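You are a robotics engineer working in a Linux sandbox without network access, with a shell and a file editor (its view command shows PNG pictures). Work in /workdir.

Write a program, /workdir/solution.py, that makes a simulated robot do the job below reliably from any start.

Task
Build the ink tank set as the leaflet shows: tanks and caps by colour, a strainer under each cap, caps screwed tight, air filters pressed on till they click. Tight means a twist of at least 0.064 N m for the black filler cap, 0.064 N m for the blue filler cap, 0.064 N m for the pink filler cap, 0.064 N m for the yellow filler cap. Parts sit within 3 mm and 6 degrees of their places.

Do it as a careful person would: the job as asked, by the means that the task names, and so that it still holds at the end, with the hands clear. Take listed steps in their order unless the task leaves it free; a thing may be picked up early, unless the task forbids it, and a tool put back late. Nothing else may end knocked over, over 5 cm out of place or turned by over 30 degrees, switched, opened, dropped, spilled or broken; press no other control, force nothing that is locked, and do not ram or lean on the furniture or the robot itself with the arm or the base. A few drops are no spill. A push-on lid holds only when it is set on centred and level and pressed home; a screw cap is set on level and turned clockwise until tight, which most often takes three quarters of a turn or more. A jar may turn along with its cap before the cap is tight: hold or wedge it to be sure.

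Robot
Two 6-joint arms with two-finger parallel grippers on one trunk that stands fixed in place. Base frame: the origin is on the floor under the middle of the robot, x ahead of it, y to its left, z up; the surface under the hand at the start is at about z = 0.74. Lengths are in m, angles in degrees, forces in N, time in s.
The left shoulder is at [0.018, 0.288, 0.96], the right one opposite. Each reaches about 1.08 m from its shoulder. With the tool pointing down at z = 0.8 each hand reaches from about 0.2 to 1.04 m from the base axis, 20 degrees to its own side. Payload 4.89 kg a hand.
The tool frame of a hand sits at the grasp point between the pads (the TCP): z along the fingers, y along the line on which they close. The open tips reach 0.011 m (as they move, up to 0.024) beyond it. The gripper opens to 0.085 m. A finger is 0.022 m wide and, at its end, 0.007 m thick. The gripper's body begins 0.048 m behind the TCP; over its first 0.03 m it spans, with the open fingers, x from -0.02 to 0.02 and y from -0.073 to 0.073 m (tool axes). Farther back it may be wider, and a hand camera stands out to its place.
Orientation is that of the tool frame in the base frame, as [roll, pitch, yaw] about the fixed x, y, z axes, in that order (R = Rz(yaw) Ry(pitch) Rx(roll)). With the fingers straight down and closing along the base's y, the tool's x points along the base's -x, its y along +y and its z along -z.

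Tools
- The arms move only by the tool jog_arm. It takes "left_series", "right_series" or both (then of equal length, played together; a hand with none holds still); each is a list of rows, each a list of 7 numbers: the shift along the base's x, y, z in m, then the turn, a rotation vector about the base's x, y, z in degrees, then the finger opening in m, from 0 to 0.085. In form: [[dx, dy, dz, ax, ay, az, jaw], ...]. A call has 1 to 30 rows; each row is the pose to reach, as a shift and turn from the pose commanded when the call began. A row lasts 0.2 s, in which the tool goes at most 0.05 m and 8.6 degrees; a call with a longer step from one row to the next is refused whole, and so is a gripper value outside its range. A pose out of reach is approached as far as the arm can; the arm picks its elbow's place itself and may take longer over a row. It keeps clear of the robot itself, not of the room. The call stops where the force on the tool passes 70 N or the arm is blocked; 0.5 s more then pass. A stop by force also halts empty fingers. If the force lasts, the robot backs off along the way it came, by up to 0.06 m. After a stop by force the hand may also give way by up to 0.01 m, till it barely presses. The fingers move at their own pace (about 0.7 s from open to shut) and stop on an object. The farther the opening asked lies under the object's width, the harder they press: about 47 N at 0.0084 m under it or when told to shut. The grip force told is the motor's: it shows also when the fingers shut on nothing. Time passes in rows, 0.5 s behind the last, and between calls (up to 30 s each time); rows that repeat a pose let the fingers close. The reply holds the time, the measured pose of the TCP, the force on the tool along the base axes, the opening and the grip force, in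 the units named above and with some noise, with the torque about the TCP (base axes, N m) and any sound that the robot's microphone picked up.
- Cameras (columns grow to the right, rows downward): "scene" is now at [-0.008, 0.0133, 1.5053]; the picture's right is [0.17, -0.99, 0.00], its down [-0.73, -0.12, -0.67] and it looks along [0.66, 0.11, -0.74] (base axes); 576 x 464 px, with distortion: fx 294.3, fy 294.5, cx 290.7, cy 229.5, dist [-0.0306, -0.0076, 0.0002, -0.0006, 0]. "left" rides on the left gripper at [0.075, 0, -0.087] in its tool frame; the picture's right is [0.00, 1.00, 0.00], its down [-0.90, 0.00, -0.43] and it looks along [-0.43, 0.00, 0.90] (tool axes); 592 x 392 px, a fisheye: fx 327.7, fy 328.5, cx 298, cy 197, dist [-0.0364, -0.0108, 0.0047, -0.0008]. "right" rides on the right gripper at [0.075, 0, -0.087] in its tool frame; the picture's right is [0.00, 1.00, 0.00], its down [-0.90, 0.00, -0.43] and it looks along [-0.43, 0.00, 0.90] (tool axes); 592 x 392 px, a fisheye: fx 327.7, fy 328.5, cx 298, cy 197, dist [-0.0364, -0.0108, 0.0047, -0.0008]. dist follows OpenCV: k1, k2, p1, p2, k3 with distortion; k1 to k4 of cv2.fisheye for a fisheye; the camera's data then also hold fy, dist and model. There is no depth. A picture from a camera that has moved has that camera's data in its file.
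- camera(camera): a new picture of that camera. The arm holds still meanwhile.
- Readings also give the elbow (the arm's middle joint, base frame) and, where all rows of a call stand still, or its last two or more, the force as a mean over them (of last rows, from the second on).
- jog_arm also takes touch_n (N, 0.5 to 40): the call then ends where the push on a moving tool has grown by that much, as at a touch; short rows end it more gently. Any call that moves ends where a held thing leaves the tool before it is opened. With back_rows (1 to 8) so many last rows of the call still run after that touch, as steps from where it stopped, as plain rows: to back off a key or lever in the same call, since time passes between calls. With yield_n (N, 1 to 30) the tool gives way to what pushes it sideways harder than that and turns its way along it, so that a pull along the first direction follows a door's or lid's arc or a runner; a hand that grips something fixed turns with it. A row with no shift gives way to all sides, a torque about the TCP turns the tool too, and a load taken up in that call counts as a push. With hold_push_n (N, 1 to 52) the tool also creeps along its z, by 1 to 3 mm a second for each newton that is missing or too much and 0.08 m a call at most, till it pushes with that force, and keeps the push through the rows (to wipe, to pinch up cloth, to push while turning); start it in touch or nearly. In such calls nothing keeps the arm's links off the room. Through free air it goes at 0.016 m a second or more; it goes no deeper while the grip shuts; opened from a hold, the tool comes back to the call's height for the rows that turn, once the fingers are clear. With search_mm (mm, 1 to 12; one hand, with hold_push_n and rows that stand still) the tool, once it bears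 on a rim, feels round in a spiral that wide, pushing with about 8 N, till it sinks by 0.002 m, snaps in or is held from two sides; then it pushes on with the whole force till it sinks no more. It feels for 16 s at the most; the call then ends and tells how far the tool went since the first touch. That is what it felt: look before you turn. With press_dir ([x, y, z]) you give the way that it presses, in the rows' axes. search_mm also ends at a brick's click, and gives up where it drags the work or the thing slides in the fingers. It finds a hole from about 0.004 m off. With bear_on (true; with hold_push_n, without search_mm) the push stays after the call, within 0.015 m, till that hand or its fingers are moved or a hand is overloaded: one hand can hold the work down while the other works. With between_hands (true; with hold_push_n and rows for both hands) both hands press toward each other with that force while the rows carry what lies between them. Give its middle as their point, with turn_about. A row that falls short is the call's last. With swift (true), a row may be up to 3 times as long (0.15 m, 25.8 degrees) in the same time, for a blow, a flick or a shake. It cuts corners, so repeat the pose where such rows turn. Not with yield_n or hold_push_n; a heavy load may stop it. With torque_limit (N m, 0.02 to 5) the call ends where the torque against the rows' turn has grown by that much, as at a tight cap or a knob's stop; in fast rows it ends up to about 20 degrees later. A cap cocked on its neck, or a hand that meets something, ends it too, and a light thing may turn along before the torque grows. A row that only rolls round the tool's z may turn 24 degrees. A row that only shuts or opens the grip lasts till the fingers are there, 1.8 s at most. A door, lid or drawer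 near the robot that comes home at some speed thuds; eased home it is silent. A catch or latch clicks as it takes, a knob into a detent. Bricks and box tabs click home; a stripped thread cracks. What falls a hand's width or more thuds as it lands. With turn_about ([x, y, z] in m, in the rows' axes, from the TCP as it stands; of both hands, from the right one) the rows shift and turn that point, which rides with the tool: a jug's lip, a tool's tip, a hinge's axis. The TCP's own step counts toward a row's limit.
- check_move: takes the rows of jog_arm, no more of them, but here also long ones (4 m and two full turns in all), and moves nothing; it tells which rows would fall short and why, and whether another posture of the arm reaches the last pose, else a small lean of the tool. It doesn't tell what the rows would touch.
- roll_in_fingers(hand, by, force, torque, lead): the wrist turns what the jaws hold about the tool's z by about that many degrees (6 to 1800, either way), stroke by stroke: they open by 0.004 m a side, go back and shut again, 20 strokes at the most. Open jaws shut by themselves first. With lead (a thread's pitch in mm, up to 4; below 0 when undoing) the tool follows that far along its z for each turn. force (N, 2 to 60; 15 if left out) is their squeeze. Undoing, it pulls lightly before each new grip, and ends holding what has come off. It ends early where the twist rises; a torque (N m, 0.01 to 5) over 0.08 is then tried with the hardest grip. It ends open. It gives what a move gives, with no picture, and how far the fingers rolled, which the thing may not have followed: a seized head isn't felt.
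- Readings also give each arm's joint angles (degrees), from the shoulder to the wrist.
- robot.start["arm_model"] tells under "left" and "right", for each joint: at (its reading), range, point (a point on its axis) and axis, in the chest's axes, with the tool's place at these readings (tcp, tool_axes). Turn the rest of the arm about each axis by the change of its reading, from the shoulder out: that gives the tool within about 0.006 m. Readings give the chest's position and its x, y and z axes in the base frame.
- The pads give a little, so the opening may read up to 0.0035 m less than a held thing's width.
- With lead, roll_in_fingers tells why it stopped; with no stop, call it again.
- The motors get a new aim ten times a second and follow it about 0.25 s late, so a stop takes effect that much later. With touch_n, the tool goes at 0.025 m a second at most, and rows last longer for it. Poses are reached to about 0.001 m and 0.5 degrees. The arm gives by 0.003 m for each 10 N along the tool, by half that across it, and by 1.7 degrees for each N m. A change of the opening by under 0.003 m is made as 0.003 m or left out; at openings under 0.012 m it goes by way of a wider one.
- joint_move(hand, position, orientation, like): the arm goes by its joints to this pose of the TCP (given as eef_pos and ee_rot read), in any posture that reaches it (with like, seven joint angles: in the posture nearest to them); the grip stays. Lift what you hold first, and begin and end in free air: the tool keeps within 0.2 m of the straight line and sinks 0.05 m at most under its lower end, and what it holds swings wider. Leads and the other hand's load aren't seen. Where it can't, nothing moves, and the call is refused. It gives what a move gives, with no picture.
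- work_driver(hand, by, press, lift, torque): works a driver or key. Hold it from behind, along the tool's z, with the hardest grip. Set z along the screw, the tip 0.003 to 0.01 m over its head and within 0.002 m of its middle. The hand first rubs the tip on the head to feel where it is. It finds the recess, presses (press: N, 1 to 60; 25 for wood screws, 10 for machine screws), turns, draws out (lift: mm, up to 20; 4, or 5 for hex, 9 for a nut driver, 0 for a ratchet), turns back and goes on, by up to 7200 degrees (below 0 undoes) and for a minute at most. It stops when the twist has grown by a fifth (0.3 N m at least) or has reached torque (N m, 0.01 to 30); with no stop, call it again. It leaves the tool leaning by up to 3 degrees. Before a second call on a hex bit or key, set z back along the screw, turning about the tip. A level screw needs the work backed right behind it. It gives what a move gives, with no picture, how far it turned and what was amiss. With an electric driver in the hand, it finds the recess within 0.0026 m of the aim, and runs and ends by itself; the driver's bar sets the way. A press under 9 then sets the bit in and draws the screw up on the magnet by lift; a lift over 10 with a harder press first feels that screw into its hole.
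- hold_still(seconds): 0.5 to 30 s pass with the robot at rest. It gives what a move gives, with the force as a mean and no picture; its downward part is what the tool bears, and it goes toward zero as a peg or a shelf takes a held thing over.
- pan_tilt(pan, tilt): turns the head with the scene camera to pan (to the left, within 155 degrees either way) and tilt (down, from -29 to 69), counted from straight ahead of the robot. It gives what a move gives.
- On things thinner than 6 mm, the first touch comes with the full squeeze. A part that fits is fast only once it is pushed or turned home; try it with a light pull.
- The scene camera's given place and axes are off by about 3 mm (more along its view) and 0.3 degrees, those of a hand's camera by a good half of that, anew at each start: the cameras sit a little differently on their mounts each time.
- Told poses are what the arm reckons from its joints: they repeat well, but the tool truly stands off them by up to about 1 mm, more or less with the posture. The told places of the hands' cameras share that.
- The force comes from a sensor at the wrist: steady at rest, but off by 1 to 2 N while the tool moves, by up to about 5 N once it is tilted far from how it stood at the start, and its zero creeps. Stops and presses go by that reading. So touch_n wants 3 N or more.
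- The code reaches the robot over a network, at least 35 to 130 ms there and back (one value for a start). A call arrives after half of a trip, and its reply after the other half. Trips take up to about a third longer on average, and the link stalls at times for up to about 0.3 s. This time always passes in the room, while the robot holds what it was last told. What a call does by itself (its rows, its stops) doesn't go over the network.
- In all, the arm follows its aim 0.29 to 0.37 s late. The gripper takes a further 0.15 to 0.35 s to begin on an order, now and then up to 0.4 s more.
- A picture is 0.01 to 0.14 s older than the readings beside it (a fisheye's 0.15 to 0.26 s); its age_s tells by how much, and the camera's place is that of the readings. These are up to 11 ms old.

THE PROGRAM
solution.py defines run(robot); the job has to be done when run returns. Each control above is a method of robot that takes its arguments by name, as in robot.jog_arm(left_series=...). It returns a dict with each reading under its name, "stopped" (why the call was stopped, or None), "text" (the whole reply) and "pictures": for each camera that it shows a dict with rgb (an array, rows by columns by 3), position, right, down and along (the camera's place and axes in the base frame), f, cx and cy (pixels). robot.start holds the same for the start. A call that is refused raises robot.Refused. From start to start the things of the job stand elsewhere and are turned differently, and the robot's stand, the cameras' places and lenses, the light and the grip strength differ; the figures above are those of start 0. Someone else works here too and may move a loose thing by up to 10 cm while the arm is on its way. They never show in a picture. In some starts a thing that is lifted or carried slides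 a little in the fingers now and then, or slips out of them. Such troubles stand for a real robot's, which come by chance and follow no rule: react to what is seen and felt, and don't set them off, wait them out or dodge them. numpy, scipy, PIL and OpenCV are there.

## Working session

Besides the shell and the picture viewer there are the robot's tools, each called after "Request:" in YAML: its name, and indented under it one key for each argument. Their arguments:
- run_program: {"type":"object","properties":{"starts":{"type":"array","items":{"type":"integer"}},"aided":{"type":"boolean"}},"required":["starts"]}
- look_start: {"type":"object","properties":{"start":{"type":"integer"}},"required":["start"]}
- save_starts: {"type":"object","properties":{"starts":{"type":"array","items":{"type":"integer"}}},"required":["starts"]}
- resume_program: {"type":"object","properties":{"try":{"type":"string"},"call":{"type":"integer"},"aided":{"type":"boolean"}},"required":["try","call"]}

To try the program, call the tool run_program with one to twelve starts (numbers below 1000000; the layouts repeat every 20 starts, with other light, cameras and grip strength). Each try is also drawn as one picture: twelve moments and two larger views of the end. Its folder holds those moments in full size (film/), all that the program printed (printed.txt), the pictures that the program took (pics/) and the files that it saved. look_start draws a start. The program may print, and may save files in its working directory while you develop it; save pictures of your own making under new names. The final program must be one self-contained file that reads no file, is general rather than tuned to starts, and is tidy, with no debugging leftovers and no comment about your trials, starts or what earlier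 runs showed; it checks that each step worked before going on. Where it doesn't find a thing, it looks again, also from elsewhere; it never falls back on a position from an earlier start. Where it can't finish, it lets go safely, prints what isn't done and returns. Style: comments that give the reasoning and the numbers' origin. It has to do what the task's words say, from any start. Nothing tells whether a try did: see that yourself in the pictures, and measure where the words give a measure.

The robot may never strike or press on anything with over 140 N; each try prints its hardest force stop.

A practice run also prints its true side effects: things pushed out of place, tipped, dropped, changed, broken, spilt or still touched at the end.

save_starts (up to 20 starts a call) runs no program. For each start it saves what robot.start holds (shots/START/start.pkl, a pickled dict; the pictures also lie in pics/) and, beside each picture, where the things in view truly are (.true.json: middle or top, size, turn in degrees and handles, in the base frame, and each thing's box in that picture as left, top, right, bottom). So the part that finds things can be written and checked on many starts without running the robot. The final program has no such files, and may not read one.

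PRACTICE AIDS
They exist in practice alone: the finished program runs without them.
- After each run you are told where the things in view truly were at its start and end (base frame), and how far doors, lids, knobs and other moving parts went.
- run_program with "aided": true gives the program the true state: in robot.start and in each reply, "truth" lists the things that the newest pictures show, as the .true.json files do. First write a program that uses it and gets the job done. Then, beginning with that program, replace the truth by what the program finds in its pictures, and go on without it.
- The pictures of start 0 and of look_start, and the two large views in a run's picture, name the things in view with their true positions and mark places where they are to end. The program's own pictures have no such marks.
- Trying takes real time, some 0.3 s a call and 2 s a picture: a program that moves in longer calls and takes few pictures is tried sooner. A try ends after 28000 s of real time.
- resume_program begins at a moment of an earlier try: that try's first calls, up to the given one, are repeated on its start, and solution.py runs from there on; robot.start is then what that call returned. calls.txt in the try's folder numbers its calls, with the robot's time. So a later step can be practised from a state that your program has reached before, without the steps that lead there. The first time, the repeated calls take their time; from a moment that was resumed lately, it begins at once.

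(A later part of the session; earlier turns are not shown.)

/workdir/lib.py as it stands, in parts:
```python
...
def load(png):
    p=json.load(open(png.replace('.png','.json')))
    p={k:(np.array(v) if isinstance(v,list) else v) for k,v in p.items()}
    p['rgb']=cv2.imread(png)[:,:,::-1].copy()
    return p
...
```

```bash
cd /workdir && cat src/40_views.py src/50_search.py
```

```text
# ---------------------------------------------------------------- pictures

WOOD = np.array([195.0, 155.0, 100.0], np.float32)    # every picture is scaled to this table colour


def table_colour(rgb):
    """The table fills much of every picture, so it serves as the white balance card."""
    r, g, b = (rgb[::4, ::4].reshape(-1, 3) + 1).T
    tan = (r > 70) & (np.abs(g / r - 0.79) < 0.1) & (np.abs(b / r - 0.52) < 0.16)
    return np.median(np.stack([r, g, b], 1)[tan], 0) if tan.mean() > 0.03 else WOOD


def colour_shares(rgb):
    """How well (0 to 1) each pixel has each colour. The limits lie between the table's ratios
    (green / red 0.79, blue / red 0.51) and the parts', as they show in light and shade."""
    def rising(value, low, high):
        return np.clip((value - low) / (high - low), 0, 1)

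    r, g, b = np.moveaxis(rgb + 4, -1, 0)
    top = np.maximum(np.maximum(r, g), b)
    neutral = rising(np.minimum(np.minimum(r, g), b) / top, 0.60, 0.70)
    lit = rising(top, 45, 65)
    shares = {
        "yellow": rising(b / g, 0.56, 0.44) * rising(g / r, 0.66, 0.73) * rising(g / r, 1.12, 1.02)
        * rising(top, 90, 120),
        "orange": rising(g / r, 0.73, 0.67) * rising(b / g, 0.9, 0.78) * rising(top, 80, 110),
        "pink": rising(g / r, 0.68, 0.56) * rising(b / g, 0.9, 1.1) * lit,
        "blue": rising(b / r, 1.25, 1.6) * rising(b / g, 0.9, 1.05) * lit,
        "green": rising(g / r, 1.0, 1.15) * rising(b / g, 0.92, 0.82) * rising(top, 25, 40),
        "white": neutral * rising(top, 125, 160),
        "grey": rising(b / r, 0.78, 0.88) * rising(b / r, 1.4, 1.25) * rising(g / r, 0.8, 0.88)
        * rising(top, 88, 104) * rising(top, 215, 185),
        "black": np.maximum(neutral * rising(top, 120, 100), rising(top, 72, 55)),
        "table": rising(np.abs(g / r - 0.79), 0.1, 0.06) * rising(np.abs(b / r - 0.5), 0.17, 0.12)
        * rising(top, 70, 90),
    }
    shares["brown"] = rising(g / r, 0.74, 0.70) * rising(b / g, 0.9, 0.78) * lit
    return shares


class View:
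    """One picture with its camera. `mount` is the correction of the told camera pose, and
    `tool` and `opening` say where the fingers that hide part of the picture were."""

    def __init__(self, picture, mount=None, tool=None, opening=0.085):
        self.rgb = picture["rgb"].astype(np.float32)
        self.told = np.eye(4)
        axes = np.stack([picture["right"], picture["down"], picture["along"]], 1)
        self.told[:3, :3] = Rotation.from_matrix(axes).as_matrix()
        self.told[:3, 3] = picture["position"]
        self.pose = self.told if mount is None else self.told @ mount
        self.focal = np.array([picture["f"], picture.get("fy", picture["f"])])
        self.centre = np.array([picture["cx"], picture["cy"]])
        self.dist = np.array(picture["dist"], float)
        self.fisheye = picture["model"] == "fisheye"
        self.tool, self.opening = tool, opening
        self.rgb *= WOOD / table_colour(self.rgb)
        self.colours = colour_shares(cv2.GaussianBlur(self.rgb, (0, 0), 0.7))

    @property
    def eye(self):
        return self.pose[:3, 3]

    def pixels(self, points, camera=None):
        x, y, z = np.moveaxis(carry(inv(self.pose if camera is None else camera), points), -1, 0)
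        k = self.dist
        if self.fisheye:
            r = np.maximum(np.hypot(x, y), 1e-9)
            angle = np.minimum(np.arctan2(r, z), 1.4)
            a2 = angle * angle
            scale = angle * (1 + a2 * (k[0] + a2 * (k[1] + a2 * (k[2] + a2 * k[3])))) / r
            u, v = x * scale, y * scale
        else:
            a, b = (np.clip(c / np.maximum(z, 1e-6), -1.4, 1.4) for c in (x, y))
            r2 = a * a + b * b
            scale = 1 + r2 * (k[0] + r2 * (k[1] + r2 * k[4]))
            u = a * scale + 2 * k[2] * a * b + k[3] * (r2 + 2 * a * a)
            v = b * scale + 2 * k[3] * a * b + k[2] * (r2 + 2 * b * b)
        return np.stack([u, v], -1) * self.focal + self.centre

    def rays(self, pixels):
        matrix = np.eye(3)
        matrix[[0, 1], [0, 1]], matrix[:2, 2] = self.focal, self.centre
        undo = cv2.fisheye.undistortPoints if self.fisheye else cv2.undistortPoints
        flat = undo(np.array(pixels, float).reshape(-1, 1, 2), matrix, self.dist)[:, 0]
        return unit(np.c_[flat, np.ones(len(flat))] @ self.pose[:3, :3].T)

    def on_level(self, pixels, z):
        rays = self.rays(pixels)
        return self.eye + rays * ((z - self.eye[2]) / np.minimum(rays[:, 2:], -1e-3))

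    def sample(self, image, pixels):
        grid = np.asarray(pixels, np.float32)
        grid = grid[None] if grid.ndim == 2 else grid
        out = cv2.remap(image, grid, None, cv2.INTER_LINEAR, borderMode=cv2.BORDER_REPLICATE)
        return out[0] if np.ndim(pixels) == 2 else out

    def shows(self, points, others=()):
        """Which points are in the picture and not behind the fingers or the (shape, pose)s."""
        pixels = self.pixels(points)
        size = np.array(self.rgb.shape[1::-1])
        seen = ((pixels > 4) & (pixels < size - 5)).all(-1)
        if self.fisheye:
            seen &= norm(pixels - self.centre) < 0.98 * self.focal[0]   # its corners are black
        if self.tool is not None:
            others = [*others, (gripper_shape(self.opening), self.tool)]
        for shape, pose in others:
            eye = carry(inv(pose), self.eye)
            sight = carry(inv(pose), points) - eye
            seen &= first_hit(shape, eye, unit(sight))[0] > norm(sight) - 0.3 * MM
        return seen


# The mix of red, green and blue in which each colour stands out above all that lies round it.
STANDS_OUT = {
    "black": (-0.45, -0.45, -0.1), "white": (-0.15, 0.15, 1.0), "label": (0.33, 0.34, 0.33),
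    "grey": (-0.8, 0.0, 1.0), "yellow": (0.3, 0.6, -1.0), "pink": (0.7, -1.0, 0.3),
    "blue": (-1.0, 0.2, 0.8), "green": (-1.0, 1.0, 0.0), "orange": (1.0, -0.7, -0.5),
    "mesh": (-0.8, 0.0, 1.0),
}


def expected_edges(view, shape, pose, others=()):
    """The outline points of a part that should show in the view: in the part's frame, in
    pixels, their outward normals in the picture, and their colour mixes."""
    eye = carry(inv(pose), view.eye)
    colours = np.array([piece.colour for piece in shape] + [""])
    found = []
    for index, piece in enumerate(shape):
        if piece.edge not in STANDS_OUT:
            continue
        points, tangents, outward = piece.outline(eye)
        across = unit(np.cross(tangents, points - eye))
        across *= np.sign((across * outward).sum(1))[:, None]
        keep = np.ones(len(points), bool)
        for side in (-1, 1):
            if isinstance(piece, Mark):
                sight = points + side * 0.8 * MM * outward - eye
                keep &= first_hit(shape, eye, unit(sight))[0] > norm(sight) - 0.3 * MM
            else:
                sight = points + side * 0.6 * MM * across - eye
                distance, met = first_hit(shape, eye, unit(sight))
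                if side < 0:
                    keep &= met == index
                else:
                    keep &= (colours[met] != piece.colour) & (distance > norm(sight) - 2 * MM)
        mixes = np.tile(STANDS_OUT[piece.edge], (keep.sum(), 1))
        found.append(np.hstack([points[keep], tangents[keep], across[keep], mixes]))
    found = np.concatenate(found)
    found = found[view.shows(carry(pose, found[:, :3]), others)]
    points, tangents, across, mixes = np.split(found, 4, axis=1)
    pixels = view.pixels(carry(pose, points))
    along = view.pixels(carry(pose, points + 0.1 * MM * tangents)) - pixels
    normals = unit(along[:, ::-1] * [1, -1])
    out = view.pixels(carry(pose, points + 0.1 * MM * across)) - pixels
    return points, pixels, normals * np.sign((normals * out).sum(1))[:, None], mixes


def find_edges(view, pixels, normals, mixes, reach):
    """Along each normal, within `reach` pixels: where the colour falls off most steeply, and
    by how much (grey levels over two pixels)."""
    if not len(pixels):
        return np.zeros(0), np.zeros(0)
    steps = np.arange(-2 * reach - 3, 2 * reach + 4) / 2
    line = pixels[:, None] + steps[:, None] * normals[:, None]
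    beside = normals[:, None, ::-1] * [1, -1]
    rgb = sum(view.sample(view.rgb, line + k * beside) for k in (-1, 0, 1)) / 3
    profile = np.einsum("nsc,nc->ns", rgb, mixes)
    fall, steps = profile[:, :-4] - profile[:, 4:], steps[2:-2]
    middle = fall[:, 1:-1]
    peaks = np.where((middle >= fall[:, :-2]) & (middle >= fall[:, 2:]), middle, 0)
    best = (peaks * (1 - 0.4 * (steps[1:-1] / reach) ** 2)).argmax(1)      # the nearer the better
    rows = np.arange(len(best))
    a, b, c = (fall[rows, best + k] for k in range(3))
    fraction = np.clip((a - c) / np.minimum(2 * (a - 2 * b + c), -1e-6), -0.5, 0.5)
    return steps[best + 1] + fraction / 2, peaks[rows, best]


EDGE_CONTRAST = 10     # grey levels; wood grain and picture noise stay below this
EDGE_NOISE = 1.5       # pixels; counted generously, since neighbouring points err together


class Fit:
    """A part's pose fitted to its outline in one or more views.

    `freedom` is how far it may be from the first guess, along and about its own axes (mm and
    degrees). With `mount_freedom` the camera's mounting is fitted along with it. `score` is the
    share of the outline that was found within a pixel of its place."""

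    def __init__(self, views, shape, pose, freedom, reaches=(8, 5, 3, 2, 2), others=(),
                 mount_freedom=(0,) * 6):
        spread = np.array([*freedom, *mount_freedom], float)
        free = np.flatnonzero(spread)
        state = np.zeros(12)
        cameras = [view.pose for view in views]

        def misses(state, matches):
            moved = nudged(pose, state[:6])
            return np.concatenate([
                ((view.pixels(carry(moved, points), nudged(camera, state[6:])) - found)
                 * normals).sum(1)
                for view, camera, (points, found, normals) in zip(views, cameras, matches)])

        self.score, self.count = 0.0, 0
        for reach in reaches:
            matches, strengths = [], []
            for view in views:
                points, pixels, normals, mixes = expected_edges(
                    view, shape, nudged(pose, state[:6]), others)
                offsets, strength = find_edges(view, pixels, normals, mixes, reach)
                matches.append((points, pixels + offsets[:, None] * normals, normals))
                strengths.append(strength)
            trust = np.clip(np.concatenate(strengths) / EDGE_CONTRAST - 1, 0, 1)
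            if trust.sum() < 8:
                self.score = 0.0
                break
            miss = misses(state, matches)
            slope = np.stack([(misses(state + 0.01 * np.eye(12)[k], matches) - miss) / 0.01
                              for k in free], 1) * spread[free]
            for width in (reach, reach / 2, reach / 4, reach / 4):      # ever stricter on strays
                weight = trust / (1 + (miss / width) ** 2) ** 2 / EDGE_NOISE ** 2
                step = -np.linalg.solve(slope.T @ (slope * weight[:, None]) + np.eye(len(free)),
                                        slope.T @ (miss * weight) + state[free] / spread[free])
                state[free] += step * spread[free]
                miss = miss + slope @ step
            for view, camera in zip(views, cameras):
                view.pose = nudged(camera, state[6:])
            self.count = len(miss)
            self.score = float(np.mean((trust > 0) & (np.abs(miss) < 1.0)))
        self.pose, self.step = nudged(pose, state[:6]), state[:6]
        self.mount = nudged(np.eye(4), state[6:])


# ---------------------------------------------------------------- finding a part in a picture

WORKPLACE = np.array([[0.25, -0.65], [1.25, 0.95]])       # x, y bounds of the table, with room
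ON_TABLE = (6, 6, 0.3, 0.3, 0.3, 6)                       # freedoms of a fit, mm and degrees
ROUND_ON_TABLE = (6, 6, 0.3, 0.3, 0.3, 0)


def free_pixels(view, others):
    """The share of each pixel that is not taken by the fingers or by things already known."""
    height, width = view.rgb.shape[:2]
    pixels = np.stack(np.meshgrid(np.arange(0.5, width, 2), np.arange(0.5, height, 2)), -1)
    spots = view.on_level(pixels.reshape(-1, 2), TABLE)
    free = view.shows(spots, others) & ((spots[:, :2] > WORKPLACE[0] - 0.2)
                                        & (spots[:, :2] < WORKPLACE[1] + 0.2)).all(1)
    return cv2.resize(free.reshape(pixels.shape[:2]).astype(np.float32), (width, height))


class Matcher:
    """Compares a part, painted in its colours, with the picture round one pixel."""

    SIZE, SLACK = 26, 9      # the painted patch's radius and how far it is slid, in cells

    def __init__(self, view, part, pixel, free):
        self.view, self.part, self.pixel = view, part, pixel
        distance = norm(view.on_level([pixel], TABLE + part.anchor[2])[0] - view.eye)
        radius = norm(part.corners - part.anchor).max() * view.focal[0] / distance
        self.cell = (1.15 * radius + 4) / self.SIZE
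        steps = np.arange(-self.SIZE - self.SLACK, self.SIZE + self.SLACK + 1) * self.cell
        grid = pixel + np.stack(np.meshgrid(steps, steps), -1)
        inner = grid[self.SLACK:-self.SLACK, self.SLACK:-self.SLACK]
        self.rays = view.rays(inner.reshape(-1, 2)).reshape(*inner.shape[:2], 3)
        self.free = view.sample(free, grid)
        self.names = np.array([piece.colour or "any" for piece in part.shape] + [""])
        self.shares = {}
        for colour in set(self.names) & {"paper", *view.colours}:
            image = view.colours["white" if colour == "paper" else colour]
            image = cv2.blur(image, (max(1, round(self.cell)),) * 2)
            self.shares[colour] = view.sample(image, grid) * self.free

    def placed(self, rest, yaw, pixel):
        pose = standing((0, 0), yaw) @ rest
        anchor = carry(pose, self.part.anchor)
        return shift(*(self.view.on_level([pixel], anchor[2])[0] - anchor)) @ pose

    def match(self, rest, yaw):
        """The best overlap (0 to 1) of each colour's painted and seen area, and its pixel."""
        def summed(image, mask):
            return np.maximum(cv2.matchTemplate(image, mask.astype(np.float32), cv2.TM_CCORR), 0)

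        pose = self.placed(rest, yaw, self.pixel)
        met = first_hit(self.part.shape, carry(inv(pose), self.view.eye), self.rays @ pose[:3, :3])[1]
        painted = self.names[met]
        halo = ndimage.binary_dilation(met >= 0, iterations=5) & (painted != "any")
        total = weights = telling = 1e-6
        for colour, share in self.shares.items():
            own = painted == colour
            if own.sum() > 3:
                area = summed(self.free, own)
                overlap = summed(share, own) / (area + summed(share, halo & ~own) + 1)
                total, weights = total + overlap * np.sqrt(area), weights + np.sqrt(area)
                if colour == self.part.colour or colour == "paper":
                    telling = overlap
        in_view = summed(self.free, met >= 0) / max((met >= 0).sum(), 1)
        score = np.sqrt(telling * total / np.maximum(weights, 1)) * np.minimum(in_view / 0.75, 1)
        row, column = np.unravel_index(score.argmax(), score.shape)
        return score[row, column], self.pixel + (np.array([column, row]) - self.SLACK) * self.cell


def colour_patches(view, part, free, near, within):
    """The middles of the patches that have the part's colour and aren't far too small for it."""
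    mask = (view.colours[part.colour] * free > 0.5).astype(np.uint8)
    if part.kind in ("holder", "plate", "rack", "leaflet"):
        mask = cv2.morphologyEx(mask, cv2.MORPH_OPEN, np.ones((3, 3), np.uint8))
    _, _, stats, middles = cv2.connectedComponentsWithStats(mask)
    if len(middles) < 2:
        return []
    spots = view.on_level(middles[1:], TABLE + part.anchor[2])
    areas = stats[1:, cv2.CC_STAT_AREA] * (norm(spots - view.eye) / view.focal[0] / MM) ** 2
    least = {"holder": 4000, "plate": 2000, "rack": 1500, "leaflet": 10000}.get(part.kind, 70)  # mm2
    good = (areas > least) & ((spots[:, :2] > WORKPLACE[0]) & (spots[:, :2] < WORKPLACE[1])).all(1)
    if near is not None:
        good &= norm(spots[:, :2] - near[:2]) < within
    return middles[1:][good][np.argsort(-areas[good])][:14]


def search(view, part, others=(), near=None, within=0.2, rests=None):
    """Where the part may be in the view, best first: (overlap, share of its outline found, pose)."""
    free = free_pixels(view, others)
    found = []
    for pixel in colour_patches(view, part, free, near, within):
        matcher = Matcher(view, part, pixel, free)
        trials = []
        for rest in part.rests[:1] if rests is None else rests:
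            spins = part.is_round and abs(rest[2, 2]) > 0.99
            for yaw in [0] if spins else range(0, 360, 15):
                trials.append((*matcher.match(rest, yaw), rest, yaw, spins))
        trials.sort(key=lambda trial: -trial[0])
        # The holder and the plate look much the same from both ends: the outline has to decide.
        turned = [t for t in trials if abs(wrap(t[3] - trials[0][3])) > 150]
        for trial in trials[:1] + turned[:part.kind in ("holder", "plate")]:
            if trial[0] > 0.3:
                found.append(refined(view, part, others, free, *trial[1:]))
    return sorted(found, key=lambda f: -f[0] * f[1])


def refined(view, part, others, free, pixel, rest, yaw, spins):
    for step in (6, 3, 1.5):
        matcher = Matcher(view, part, pixel, free)
        overlap, pixel, yaw = max(((*matcher.match(rest, yaw + k * step), yaw + k * step)
                                   for k in ([0] if spins else (-1, 0, 1))), key=lambda t: t[0])
    pose = matcher.placed(rest, yaw, pixel)
    if not any(piece.edge in STANDS_OUT for piece in part.shape):
        return float(overlap), 1.0, pose
    fit = Fit([view], part.shape, pose, resting_freedom(part, pose), (5, 3, 2, 2), others)
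    return float(overlap), fit.score, fit.pose


def resting_freedom(part, pose):
    """A resting part may be off along the table and about the vertical, and hardly otherwise."""
    vertical = np.abs(pose[2, :3])
    freedom = np.r_[np.where(vertical > 0.9, 0.3, 6.0), np.where(vertical > 0.9, 6.0, 0.3)]
    if part.is_round:
        freedom[5] = 0
    return freedom
```

```bash
cd /workdir && cat src/60_hand.py exp1.py dev.py; cat t_search.py mont.py
```

```text
# ---------------------------------------------------------------- moving a hand

DOWN = np.diag([-1.0, 1.0, -1.0, 1.0])     # the tool pointing down, its camera toward the robot
OPEN = 0.085


def tool_at(point, yaw=0.0, pitch=0.0):
    """A tool pose; `pitch` swings the fingers forward, away from the camera's side."""
    return shift(*point) @ turn(z=yaw) @ turn(y=-pitch) @ DOWN


def tool_yaw(tool):
    return np.degrees(np.arctan2(-tool[0, 1], tool[1, 1]))


def raised(pose, height):
    return shift(z=height) @ pose


def at_height(pose, z):
    return raised(pose, z - pose[2, 3])


class Hand:
    """One arm with its gripper and camera. The arm's sizes are those of robot.start["arm_model"]:
    links of 0.425 and 0.392 m, a wrist 0.133 m to the side, 0.1 m out and 0.242 m to the TCP."""

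    def __init__(self, robot, name, readings):
        self.robot, self.name, self.readings = robot, name, readings
        self.side = 1 if name == "left" else -1
        self.base = np.array(robot.start["arm_model"][name]["point"][0]) + robot.start["chest position"]
        self.jaw = OPEN
        self.mount = np.eye(4)
        self.calibrated = False

    def reading(self, key):
        return self.readings[f"{self.name}_{key}"]

    @property
    def pose(self):
        pose = shift(*self.reading("eef_pos"))
        pose[:3, :3] = Rotation.from_euler("xyz", self.reading("ee_rot"), degrees=True).as_matrix()
        return pose

    @property
    def width(self):
        return self.reading("gripper_width")

    @property
    def force(self):
        return np.array(self.reading("contact_force"))

    def call(self, tool, **arguments):
        reply = getattr(self.robot, tool)(**arguments)
        self.readings.update(reply)
        return reply

    def heading(self, tool):
        """The direction in which the arm points when the tool has this pose."""
        x, y, _ = carry(tool, [0, 0, -0.242]) - self.base
        return np.degrees(np.arctan2(y, x) + self.side * np.arcsin(min(0.133 / np.hypot(x, y), 1)))

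    def roll(self, tool):
        """The last joint's angle, which has to stay within 175 degrees."""
        return wrap(tool_yaw(tool) - self.heading(tool))

    def reaches(self, tool):
        heading = np.radians(self.heading(tool))
        normal = np.array([-np.sin(heading), np.cos(heading), 0])
        wrist = carry(tool, [0, 0, -0.242]) - 0.1 * unit(np.cross(tool[:3, 2], normal)) - self.base
        stretch = norm(wrist - normal * (wrist @ normal))
        return 0.2 < stretch < 0.803 and abs(self.roll(tool)) < 171     # the elbow stays bent

    def path(self, start, goal, pace=0.045, turn_pace=8.0):
        """The poses of the rows from start to goal, turning the way that the last joint allows."""
        yaws = tool_yaw(start), tool_yaw(goal)
        swing = self.roll(goal) - self.roll(start) + wrap(self.heading(goal) - self.heading(start))
        tilts = [turn_between(DOWN, turn(z=-yaw) @ pose) for yaw, pose in zip(yaws, (start, goal))]
        way = goal[:3, 3] - start[:3, 3]
        count = int(max(norm(way) / pace, np.hypot(swing, norm(tilts[1] - tilts[0])) / turn_pace)) + 1
        return [shift(*start[:3, 3] + way * s) @ turn(z=yaws[0] + swing * s)
                @ turn(*tilts[0] + (tilts[1] - tilts[0]) * s) @ DOWN
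                for s in np.arange(1, count + 1) / count]

    def follow(self, poses, **options):
        """Play poses as rows, in calls short enough to turn less than half a turn each."""
        start = self.pose
        for first in range(0, len(poses), 21):
            chunk = poses[first:first + 21]
            rows = [[*map(float, pose[:3, 3] - start[:3, 3]), *map(float, turn_between(start, pose)),
                     float(self.jaw)] for pose in chunk]
            reply = self.call("jog_arm", **{self.name + "_series": rows}, **options)
            if reply["stopped"]:
                break
            start = chunk[-1]
        return reply

    def move(self, *goals, pace=0.045, rest=0, **options):
        poses = [self.pose]
        for goal in goals:
            poses += self.path(poses[-1], goal, pace)
        return self.follow(poses[1:] + poses[-1:] * rest, **options)

    def set_jaw(self, opening):
        self.jaw = float(np.clip(opening, 0, OPEN))
        return self.follow([self.pose] * 3)

    def look(self):
        picture = self.robot.camera(camera=self.name)["pictures"][self.name]
        return View(picture, self.mount, self.pose, self.width)

def P3(p): return '(%.1f %.1f %.1f) yaw %.2f lean %.2f'%(*(p[:3,3]*1000),yaw_of(p),lean_of(p))
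np.set_printoptions(precision=2,suppress=True,linewidth=160)
def say(h,tag,r):
    extra=[l for l in r['text'].split('\n') if not l.startswith(('left_','right_','chest','head','clock','left joints','right joints','truth'))]
    print(tag,'t',r['clock'],'pos',np.array(h.reading('eef_pos'))*1000,h.reading('ee_rot'),'F',h.force,'T',h.reading('ft_torque'),'w',h.width,h.reading('grasp_force'),'stop',r['stopped'],[e[:300] for e in extra])
def tp(t):
    p=standing(t['centre'],t['yaw'],t['foot_top_z'][0])
    return p@shift(0,0.009) if 'holder' in t['name'] else p
def run(robot):
    R=dict(robot.start); L=Hand(robot,'left',R); Rh=Hand(robot,'right',R)
    T={t['name']:t for t in robot.start['truth']}
    holder=make_holder(); holder.pose=tp(T['tank holder'])
    c=holder.pose[:3,3]; vs=[]
    for yaw,z,b in ((-90,0.93,0.0),(0,0.88,0.02),(90,0.90,0.02)):
        t=tool_at([c[0],c[1],z],yaw)@shift(-b); say(L,'cal',L.move(t,rest=2)); vs.append(L.look())
    f=Fit(vs,holder.shape,holder.pose,(6,6,0.5,0.1,0.1,3),mount_freedom=(1.7,1.7,2.5,.2,.2,.2))
    L.mount=f.mount; holder.pose=f.pose; print('cal',f.score,P3(f.pose),f.mount[:3,3]*1000,turn_between(np.eye(4),f.mount))
    placed=[]
    for ink,bx in zip(INKS,BAYS):
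        tank=make_tank(ink); tank.pose=tp(T[ink+' ink tank'])
        seat=holder.pose@shift(bx*MM,0,BAY_FLOOR*MM)
        grips=[shift(z=0.063)@turn(z=a)@DOWN for a in(0,180)]
        g=min(grips,key=lambda g:max(abs(L.roll(tank.pose@g)),abs(L.roll(seat@g))))
        L.jaw=0.075
        say(L,'over',L.move(at_height(L.pose,0.93),at_height(tank.pose@g,0.93),at_height(tank.pose@g,0.865),rest=2))
        f=Fit([L.look()],tank.shape,tank.pose,ON_TABLE); print(ink,f.score,P3(f.pose),f.step); tank.pose=f.pose
        say(L,'down',L.move(at_height(tank.pose@g,0.86),tank.pose@g,pace=0.02))
        say(L,'grip',L.set_jaw(0.05))
        say(L,'lift',L.move(at_height(L.pose,0.93),rest=2))
        held=inv(g)
        f=Fit([L.look()],tank.shape,L.pose@held,(3,1,2,1,5,1)); print(' held',f.score,f.step)
        say(L,'carry',L.move(at_height(seat@g,0.93),raised(seat@g,0.034),rest=2))
        v=L.look()
        f=Fit([v],tank.shape,L.pose@held,(3,1,2,1,5,1)); print(' held',f.score,f.step); held=inv(L.pose)@f.pose
        f=Fit([v],holder.shape,holder.pose,(1,1,0.2,0.1,0.1,0.3),others=[(tank.shape,f.pose)]+placed); print(' holder',f.score,f.count,f.step)
        seat=f.pose@shift(bx*MM,0,BAY_FLOOR*MM)
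        goal=seat@inv(held)
        say(L,'align',L.move(raised(goal,0.030))); print(P3(raised(goal,0.03)))
        say(L,'in',L.move(raised(goal,0.004),pace=0.002,touch_n=5,rest=2))
        if L.pose[2,3]<goal[2,3]+0.01:
            say(L,'seat',L.move(raised(goal,-0.004),pace=0.0007,touch_n=4))
            say(L,'still',L.call('hold_still',seconds=0.5))
        else:
            say(L,'search',L.follow([L.pose]*3,hold_push_n=6,search_mm=3))
        say(L,'open',L.set_jaw(0.066))
        say(L,'up',L.move(at_height(L.pose,0.89),rest=2))
        f=Fit([L.look()],tank.shape,seat,(2,2,2,1,1,2),others=[(holder.shape,holder.pose)]+placed); print(' seated',f.score,f.step)
        placed.append((tank.shape,f.pose))
    plate=make_plate(); plate.pose=tp(T['tank cover plate'])
    seat=holder.pose@shift(0,0,(BAY_FLOOR+SHOULDER)*MM)
    grips=[shift(z=tip_reach(0.055)-0.002)@turn(z=a)@DOWN for a in(0,180)]
    g=min(grips,key=lambda g:max(abs(L.roll(plate.pose@g)),abs(L.roll(seat@g))))
    L.jaw=0.07
    say(L,'over',L.move(at_height(L.pose,0.93),at_height(plate.pose@g,0.93),at_height(plate.pose@g,0.84),rest=2))
    f=Fit([L.look()],plate.shape,plate.pose,ON_TABLE); print('plate',f.score,P3(f.pose),f.step); plate.pose=f.pose
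    say(L,'down',L.move(at_height(plate.pose@g,0.83),plate.pose@g,pace=0.02))
    say(L,'grip',L.set_jaw(0.049))
    say(L,'lift',L.move(at_height(L.pose,0.90),rest=2))
    held=inv(g)
    f=Fit([L.look()],plate.shape,L.pose@held,(3,1,2,1,5,1)); print(' held',f.score,f.step)
    say(L,'carry',L.move(at_height(seat@g,0.90),raised(seat@g,0.034),rest=2))
    v=L.look()
    f=Fit([v],plate.shape,L.pose@held,(3,1,2,1,5,1)); print(' held',f.score,f.step); held=inv(L.pose)@f.pose
    goal=seat@inv(held)
    say(L,'align',L.move(raised(goal,0.028)))
    say(L,'in',L.move(raised(goal,-0.002),pace=0.001,touch_n=5,rest=2))
    L.look()
    say(L,'open',L.set_jaw(0.066))
    say(L,'up',L.move(at_height(L.pose,0.92),rest=2))
    f=Fit([L.look()],plate.shape,seat,(2,2,5,3,3,2),others=placed); print(' seated',f.score,f.step)
    say(L,'side',L.move(tool_at([c[0],c[1],0.88],6,0)@shift(-0.02),rest=2)); L.look()
    say(L,'side',L.move(tool_at([c[0]+0.01,c[1],0.885],6,30),rest=2)); L.look()
import glob, json, numpy as np, cv2
for f in sorted(glob.glob('/workdir/src/*.py')): exec(compile(open(f).read(),f,'exec'))
from lib import load
CAM=np.eye(4); _a=np.radians(25.46); CAM[:3,:3]=np.array([[0,1,0],[-np.cos(_a),0,-np.sin(_a)],[-np.sin(_a),0,np.cos(_a)]]).T; CAM[:3,3]=[0.075,0,-0.087]
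def lv(png,mount=None,opening=0.085):
    v=View(load(png),mount,None,opening)
    if v.fisheye: v.tool=v.told@inv(CAM)
    return v
def draw(v,items,scale=4,crop=True,pad=14,gamma=1.0,others=()):
    im=cv2.resize((255*(np.clip(v.rgb,0,255)[:,:,::-1]/255)**gamma).astype(np.uint8),None,fx=scale,fy=scale,interpolation=cv2.INTER_CUBIC); A=[]
    for shape,pose in items:
        P,px,n,mix=expected_edges(v,shape,pose,others); o,s=find_edges(v,px,n,mix,2); A.append(px)
        for p,oo,ss in zip(px,o,s):
            cv2.circle(im,tuple(int(round(c)) for c in (p+0.5)*scale-0.5),1,(0,255,0) if abs(oo)<1 and ss>EDGE_CONTRAST else (0,0,255),-1)
    if crop and len(np.concatenate(A)):
        A=np.concatenate(A); lo=np.maximum((A.min(0)-pad)*scale,0).astype(int); hi=((A.max(0)+pad)*scale).astype(int)
        im=im[lo[1]:hi[1],lo[0]:hi[0]]
    return im
def tile(ims,out,W=1800):
    rows=[];cur=[];w=0
    for i in ims:
        if w+i.shape[1]>W and cur: rows.append(cur);cur=[];w=0
        cur.append(i[:,:W]);w+=i.shape[1]
    rows.append(cur); H=[max(i.shape[0] for i in r) for r in rows]
    M=np.zeros((sum(H),max(sum(i.shape[1] for i in r) for r in rows),3),np.uint8);y=0
    for r,h in zip(rows,H):
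        x=0
        for i in r: M[y:y+i.shape[0],x:x+i.shape[1]]=i;x+=i.shape[1]
        y+=h
    cv2.imwrite(out,M)
def P3(p): return '(%.1f %.1f %.1f) yaw %.2f lean %.2f'%(*(p[:3,3]*1000),yaw_of(p),lean_of(p))
np.set_printoptions(precision=2,suppress=True,linewidth=160)
def plane(v,pose,w,h,res=0.2,st=10):
    """picture of the plane z=0 of pose, x in w, y in h (mm)"""
    xs=np.arange(w[0],w[1],res); ys=np.arange(h[1],h[0],-res)
    P=carry(pose,np.stack(np.broadcast_arrays(xs[None,:],ys[:,None],0.0),-1)*MM)
    im=cv2.remap(v.rgb,v.pixels(P).astype(np.float32),None,cv2.INTER_CUBIC).clip(0,255).astype(np.uint8)[:,:,::-1].copy()
    for x in np.arange(np.ceil(w[0]/st)*st,w[1],st):
        for y in np.arange(np.ceil(h[0]/st)*st,h[1],st):
            cv2.circle(im,(int((x-w[0])/res),int((h[1]-y)/res)),1,(0,0,255) if x and y else(0,255,0),-1)
    return im
from dev import *
import time,sys
NAME={'holder':'tank holder','cover plate':'tank cover plate','strainer':'ink strainer','air filter':'air filter'}
def tname(p): return NAME.get(p.name) or p.name.replace(' tank',' ink tank').replace(' cap',' filler cap')
def tpose(t):
    p=standing(t['centre'],t['yaw'],t['foot_top_z'][0])
    return p@shift(0,0.009) if 'holder' in t['name'] else p
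if __name__=='__main__':
  parts=[make_holder(),make_plate(),*map(make_tank,INKS),*map(make_cap,INKS),make_strainer(),make_filter()]
  import collections; good=collections.defaultdict(list); bad=collections.defaultdict(list)
  for s in range(20):
    T=json.load(open(f'shots/{s}/pics/000_scene.true.json'))['things']
    for cam in('left','right'):
        v=lv(f'shots/{s}/pics/000_{cam}.png'); t0=time.time()
        for p in parts:
            F=search(v,p); tt=[tpose(t) for t in T if t['name']==tname(p)]
            if not tt: continue
            for t in tt:
                vis=v.shows(carry(t,p.corners)).mean()
                m=[f for f in F if norm(f[2][:2,3]-t[:2,3])<0.012 and (p.is_round or abs(wrap(yaw_of(f[2])-yaw_of(t)))<8)]
                if m: good[p.name].append((m[0][0],m[0][1],1000*norm(m[0][2][:2,3]-t[:2,3])))
                elif vis>0.9: print('miss',s,cam,p.name,P3(t),[(round(f[0],2),round(f[1],2),P3(f[2])) for f in F if norm(f[2][:2,3]-t[:2,3])<0.05])
            for f in F:
                if not any(norm(f[2][:2,3]-t[:2,3])<0.012 for t in tt): bad[p.name].append((round(f[0],2),round(f[1],2),s,cam,(f[2][:2,3]*1000).round().tolist()))
    print(s,time.time()-t0,flush=True) if s==0 else 0
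  for k in good:
    g=np.array(good[k]); print(k,len(g),'pct5',np.percentile(g,5,0),'med',np.median(g,0),'max',g.max(0))
    print('   bad',sorted(bad[k],key=lambda b:-b[0]*b[1])[:4] if k!='air filter' else sorted(bad[k],key=lambda b:-b[0]*b[1])[22:34])
import sys, cv2, numpy as np
def mont(files, out, cols=2, scale=1.0):
    ims=[cv2.imread(f) for f in files]
    ims=[cv2.resize(i,None,fx=scale,fy=scale,interpolation=cv2.INTER_CUBIC) for i in ims]
    h=max(i.shape[0] for i in ims); w=max(i.shape[1] for i in ims)
    rows=(len(ims)+cols-1)//cols
    M=np.zeros((rows*h,cols*w,3),np.uint8)
    for k,i in enumerate(ims):
        r,c=divmod(k,cols); M[r*h:r*h+i.shape[0],c*w:c*w+i.shape[1]]=i
        cv2.putText(M,files[k][-28:],(c*w+3,r*h+14),0,0.45,(0,255,255),1)
    cv2.imwrite(out,M)
if __name__=='__main__':
    mont(sys.argv[4:],sys.argv[1],int(sys.argv[2]),float(sys.argv[3]))
```

```bash
cd /workdir && tail -25 runs/004_start0/printed.txt | cut -c1-420; tail -22 runs/004_start0/calls.txt | cut -c1-200; python3 -c "
import json
T=json.load(open('shots/0/pics/000_scene.true.json'))
for t in T['things']: print(t)
print({k:v for k,v in T.items() if k!='things'})
"
```

```text
 held 0.9117647058823529 [-0.05 -0.26 -0.33 -0.17  0.05  0.02]
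 holder 0.8045112781954887 133 [ 0.26 -0.17  0.02 -0.   -0.    0.01]
align t 116.6 pos [694.2  78.7 837.8] [-179.8, -0.2, 96.1] F [0.6 0.1 0.6] T [0.0, 0.06, 0.0] w 0.056 23.5 stop None []
(694.1 78.6 837.4) yaw 95.90 lean 179.89
in t 120.6 pos [694.3  78.8 811.7] [179.9, 0.0, 95.8] F [ 0.6 -0.7  0.9] T [0.08, 0.06, -0.01] w 0.056 23.1 stop None []
seat t 122.3 pos [694.2  78.8 811.7] [179.9, 0.0, 95.8] F [ 0.4 -0.4  0.5] T [0.05, 0.02, -0.01] w 0.056 23.4 stop stopped in row 5 (left hand): the force on the tool changed by as much as was asked; the commanded pose now lies on the row's line, as far along as the tool got ["stopped in row 5 (left hand): the force on the tool changed by as much as was asked; the commanded pose now lies on the row's line, as far alo
still t 123.4 pos [694.3  78.8 811.7] [179.9, 0.0, 95.8] F [ 0.1 -0.4  0.1] T [0.08, 0.06, 0.0] w 0.056 22.9 stop None []
open t 125.2 pos [693.8  78.7 811.8] [179.9, 0.3, 95.8] F [-0.1 -0.3 -0.5] T [0.05, -0.04, 0.01] w 0.0661 0.1 stop None []
up t 126.8 pos [693.7  78.7 889.6] [179.9, 0.3, 95.8] F [0.4 0.2 0.3] T [-0.03, 0.03, 0.0] w 0.0661 0.1 stop None []
 seated 1.0 [-0.38  0.17  3.28 -0.07  0.29  0.45]
over t 134.0 pos [814.4 429.  840.2] [-179.9, -0.2, -97.3] F [-0.4  0.5  0.8] T [-0.08, -0.09, 0.02] w 0.07 0.1 stop None []
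plate 0.991869918699187 (813.4 429.1 752.3) yaw -97.24 lean 0.35 [-0.04 -0.59  0.32  0.02  0.35 -0.24]
down t 135.8 pos [813.  428.7 770.8] [-180.0, 0.3, -97.3] F [0.1 0.7 0.2] T [-0.08, -0.01, 0.02] w 0.07 0.0 stop None []
grip t 137.6 pos [812.9 428.7 770.8] [180.0, 0.3, -96.8] F [ 0.2 -0.5  0.9] T [0.06, 0.0, 0.01] w 0.0547 27.6 stop None []
lift t 139.4 pos [813.2 428.8 900.1] [180.0, 0.3, -96.8] F [ 0.5  0.5 -0.7] T [-0.07, 0.05, -0.01] w 0.0547 26.9 stop None []
 held 0.7781569965870307 [ 0.12 -1.33 -0.12  0.03  0.58  0.04]
carry t 142.4 pos [685.4 156.6 865.9] [179.7, 0.3, -84.4] F [0.8 0.4 0.3] T [-0.05, 0.07, 0.0] w 0.0547 26.5 stop None []
 held 0.5771812080536913 [ 0.21 -0.86  0.32 -0.18  0.17 -0.15]
align t 143.6 pos [687.3 156.8 860.4] [-179.8, -0.2, -83.9] F [ 0.4  0.  -0.5] T [0.01, 0.02, 0.01] w 0.0547 27.3 stop None []
in t 150.3 pos [687.6 156.5 840. ] [-179.7, -0.7, -83.9] F [ 0.5 -0.4  1.5] T [0.04, 0.02, 0.01] w 0.0547 27.7 stop stopped in row 5 (left hand): the force on the tool changed by as much as was asked; the commanded pose now lies on the row's line, as far along as the tool got ["stopped in row 5 (left hand): the force on the tool changed by as much as was asked; the commanded pose now lies on the row's line, as far al
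open t 152.4 pos [687.5 156.3 840. ] [-179.7, -0.2, -83.9] F [0.  0.1 1.4] T [0.0, -0.03, 0.0] w 0.0661 0.0 stop None []
up t 154.0 pos [687.4 156.  919.8] [179.9, -0.2, -83.9] F [0.2 0.  0.3] T [0.0, 0.01, 0.01] w 0.0661 0.0 stop None []
 seated 0.7553763440860215 [ 0.3   0.73  7.36 -0.33 -1.82  0.11]
side t 157.8 pos [707.  159.  879.8] [-179.9, -0.2, -173.8] F [0.1 0.1 0.5] T [-0.01, 0.0, 0.01] w 0.0661 0.0 stop None []
side t 159.9 pos [696.7 155.5 885.8] [180.0, 30.0, -174.1] F [ 1.5  1.  -0.8] T [-0.09, 0.11, -0.1] w 0.0661 0.0 stop None []
70 126.8 s jog_arm
71 126.9 s camera
72 132.0 s jog_arm
73 134.0 s jog_arm
74 134.1 s camera
75 135.8 s jog_arm
76 137.6 s jog_arm
77 139.4 s jog_arm
78 139.5 s camera
79 142.4 s jog_arm
80 142.5 s camera
81 143.6 s jog_arm
82 148.6 s jog_arm
83 150.3 s jog_arm
84 150.4 s camera
85 152.4 s jog_arm
86 154.0 s jog_arm
87 154.1 s camera
88 157.8 s jog_arm
89 157.9 s camera
90 159.9 s jog_arm
91 160.1 s camera
{'name': 'tank holder', 'centre': [0.678, 0.155, 0.754], 'size': [0.209, 0.087, 0.028], 'yaw': -84.0, 'tilt': 0, 'foot_top_z': [0.74, 0.768], 'box': [253, 213, 315, 239]}
{'name': 'black ink tank', 'centre': [0.63, 0.548, 0.786], 'size': [0.036, 0.056, 0.092], 'yaw': 97.0, 'tilt': 0, 'foot_top_z': [0.74, 0.832], 'box': [160, 203, 181, 231]}
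{'name': 'ink strainer', 'centre': [0.781, -0.078, 0.752], 'size': [0.02, 0.02, 0.025], 'yaw': 9.0, 'tilt': 0, 'foot_top_z': [0.74, 0.765], 'box': [350, 210, 357, 218]}
{'name': 'blue ink tank', 'centre': [0.606, 0.433, 0.786], 'size': [0.036, 0.056, 0.092], 'yaw': 88.0, 'tilt': 0, 'foot_top_z': [0.74, 0.832], 'box': [189, 211, 210, 241]}
{'name': 'ink strainer', 'centre': [0.73, -0.121, 0.752], 'size': [0.02, 0.02, 0.025], 'yaw': 31.0, 'tilt': 0, 'foot_top_z': [0.74, 0.765], 'box': [363, 221, 369, 230]}
{'name': 'pink ink tank', 'centre': [0.796, 0.602, 0.786], 'size': [0.036, 0.056, 0.092], 'yaw': 67.0, 'tilt': 0, 'foot_top_z': [0.74, 0.832], 'box': [165, 172, 187, 199]}
{'name': 'ink strainer', 'centre': [0.692, -0.19, 0.752], 'size': [0.02, 0.02, 0.025], 'yaw': 135.0, 'tilt': 0, 'foot_top_z': [0.74, 0.765], 'box': [383, 231, 390, 239]}
{'name': 'yellow ink tank', 'centre': [0.694, 0.378, 0.786], 'size': [0.036, 0.056, 0.092], 'yaw': 11.0, 'tilt': 0, 'foot_top_z': [0.74, 0.832], 'box': [213, 197, 234, 221]}
{'name': 'ink strainer', 'centre': [0.646, -0.17, 0.752], 'size': [0.02, 0.02, 0.025], 'yaw': -168.0, 'tilt': 0, 'foot_top_z': [0.74, 0.765], 'box': [378, 241, 384, 249]}
{'name': 'tank cover plate', 'centre': [0.814, 0.429, 0.754], 'size': [0.204, 0.055, 0.005], 'yaw': -97.0, 'tilt': 0, 'foot_top_z': [0.752, 0.757], 'box': [195, 183, 249, 203]}
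{'name': 'black filler cap', 'centre': [0.658, 0.007, 0.752], 'size': [0.029, 0.029, 0.025], 'yaw': 28.0, 'tilt': 0, 'foot_top_z': [0.74, 0.765], 'box': [322, 230, 332, 242]}
{'name': 'air filter', 'centre': [0.787, 0.068, 0.75], 'size': [0.018, 0.018, 0.02], 'yaw': -91.0, 'tilt': 0, 'foot_top_z': [0.74, 0.76], 'box': [310, 205, 316, 212]}
{'name': 'blue filler cap', 'centre': [0.601, -0.275, 0.752], 'size': [0.029, 0.029, 0.025], 'yaw': -45.0, 'tilt': 0, 'foot_top_z': [0.74, 0.765], 'box': [409, 254, 420, 267]}
{'name': 'air filter', 'centre': [0.809, 0.007, 0.75], 'size': [0.018, 0.018, 0.02], 'yaw': 83.0, 'tilt': 0, 'foot_top_z': [0.74, 0.76], 'box': [327, 204, 333, 210]}
{'name': 'pink filler cap', 'centre': [0.562, 0.015, 0.752], 'size': [0.029, 0.029, 0.025], 'yaw': -165.0, 'tilt': 0, 'foot_top_z': [0.74, 0.765], 'box': [317, 253, 326, 264]}
{'name': 'air filter', 'centre': [0.653, -0.07, 0.75], 'size': [0.018, 0.018, 0.02], 'yaw': 175.0, 'tilt': 0, 'foot_top_z': [0.74, 0.76], 'box': [347, 238, 352, 244]}
{'time_s': 0.0}
```

View /workdir/runs/004_start0/film.png

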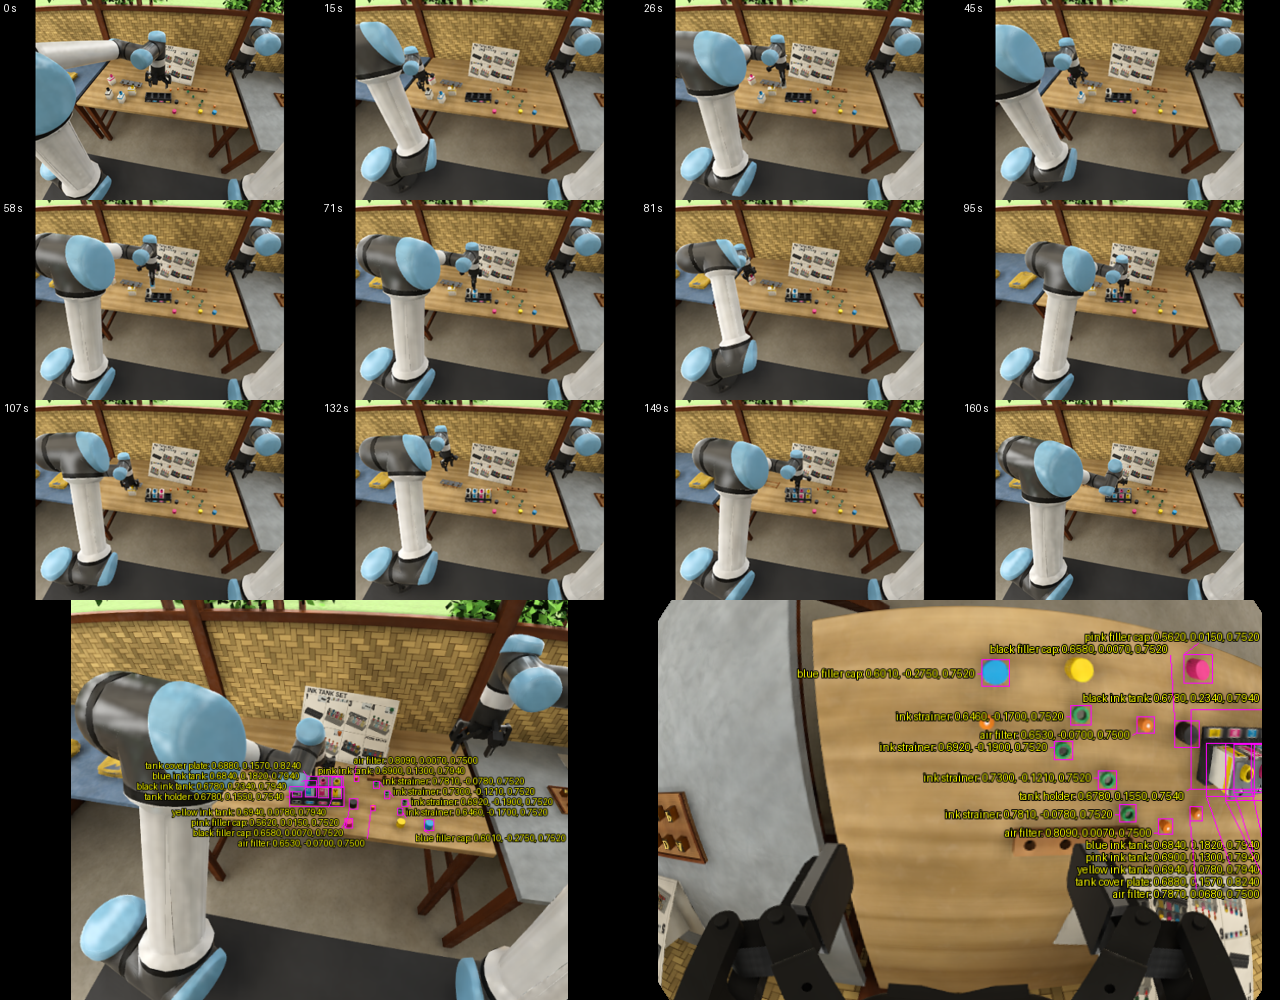

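```bash
cd /workdir && ls runs/004_start0/pics | tail -12; python3 mont.py v/m.png 2 1.5 $(ls runs/004_start0/pics/*left.png | tail -6)
```

```text
099_left.json
099_left.png
101_left.json
101_left.png
106_left.json
106_left.png
109_left.json
109_left.png
112_left.json
112_left.png
114_left.json
114_left.png
```

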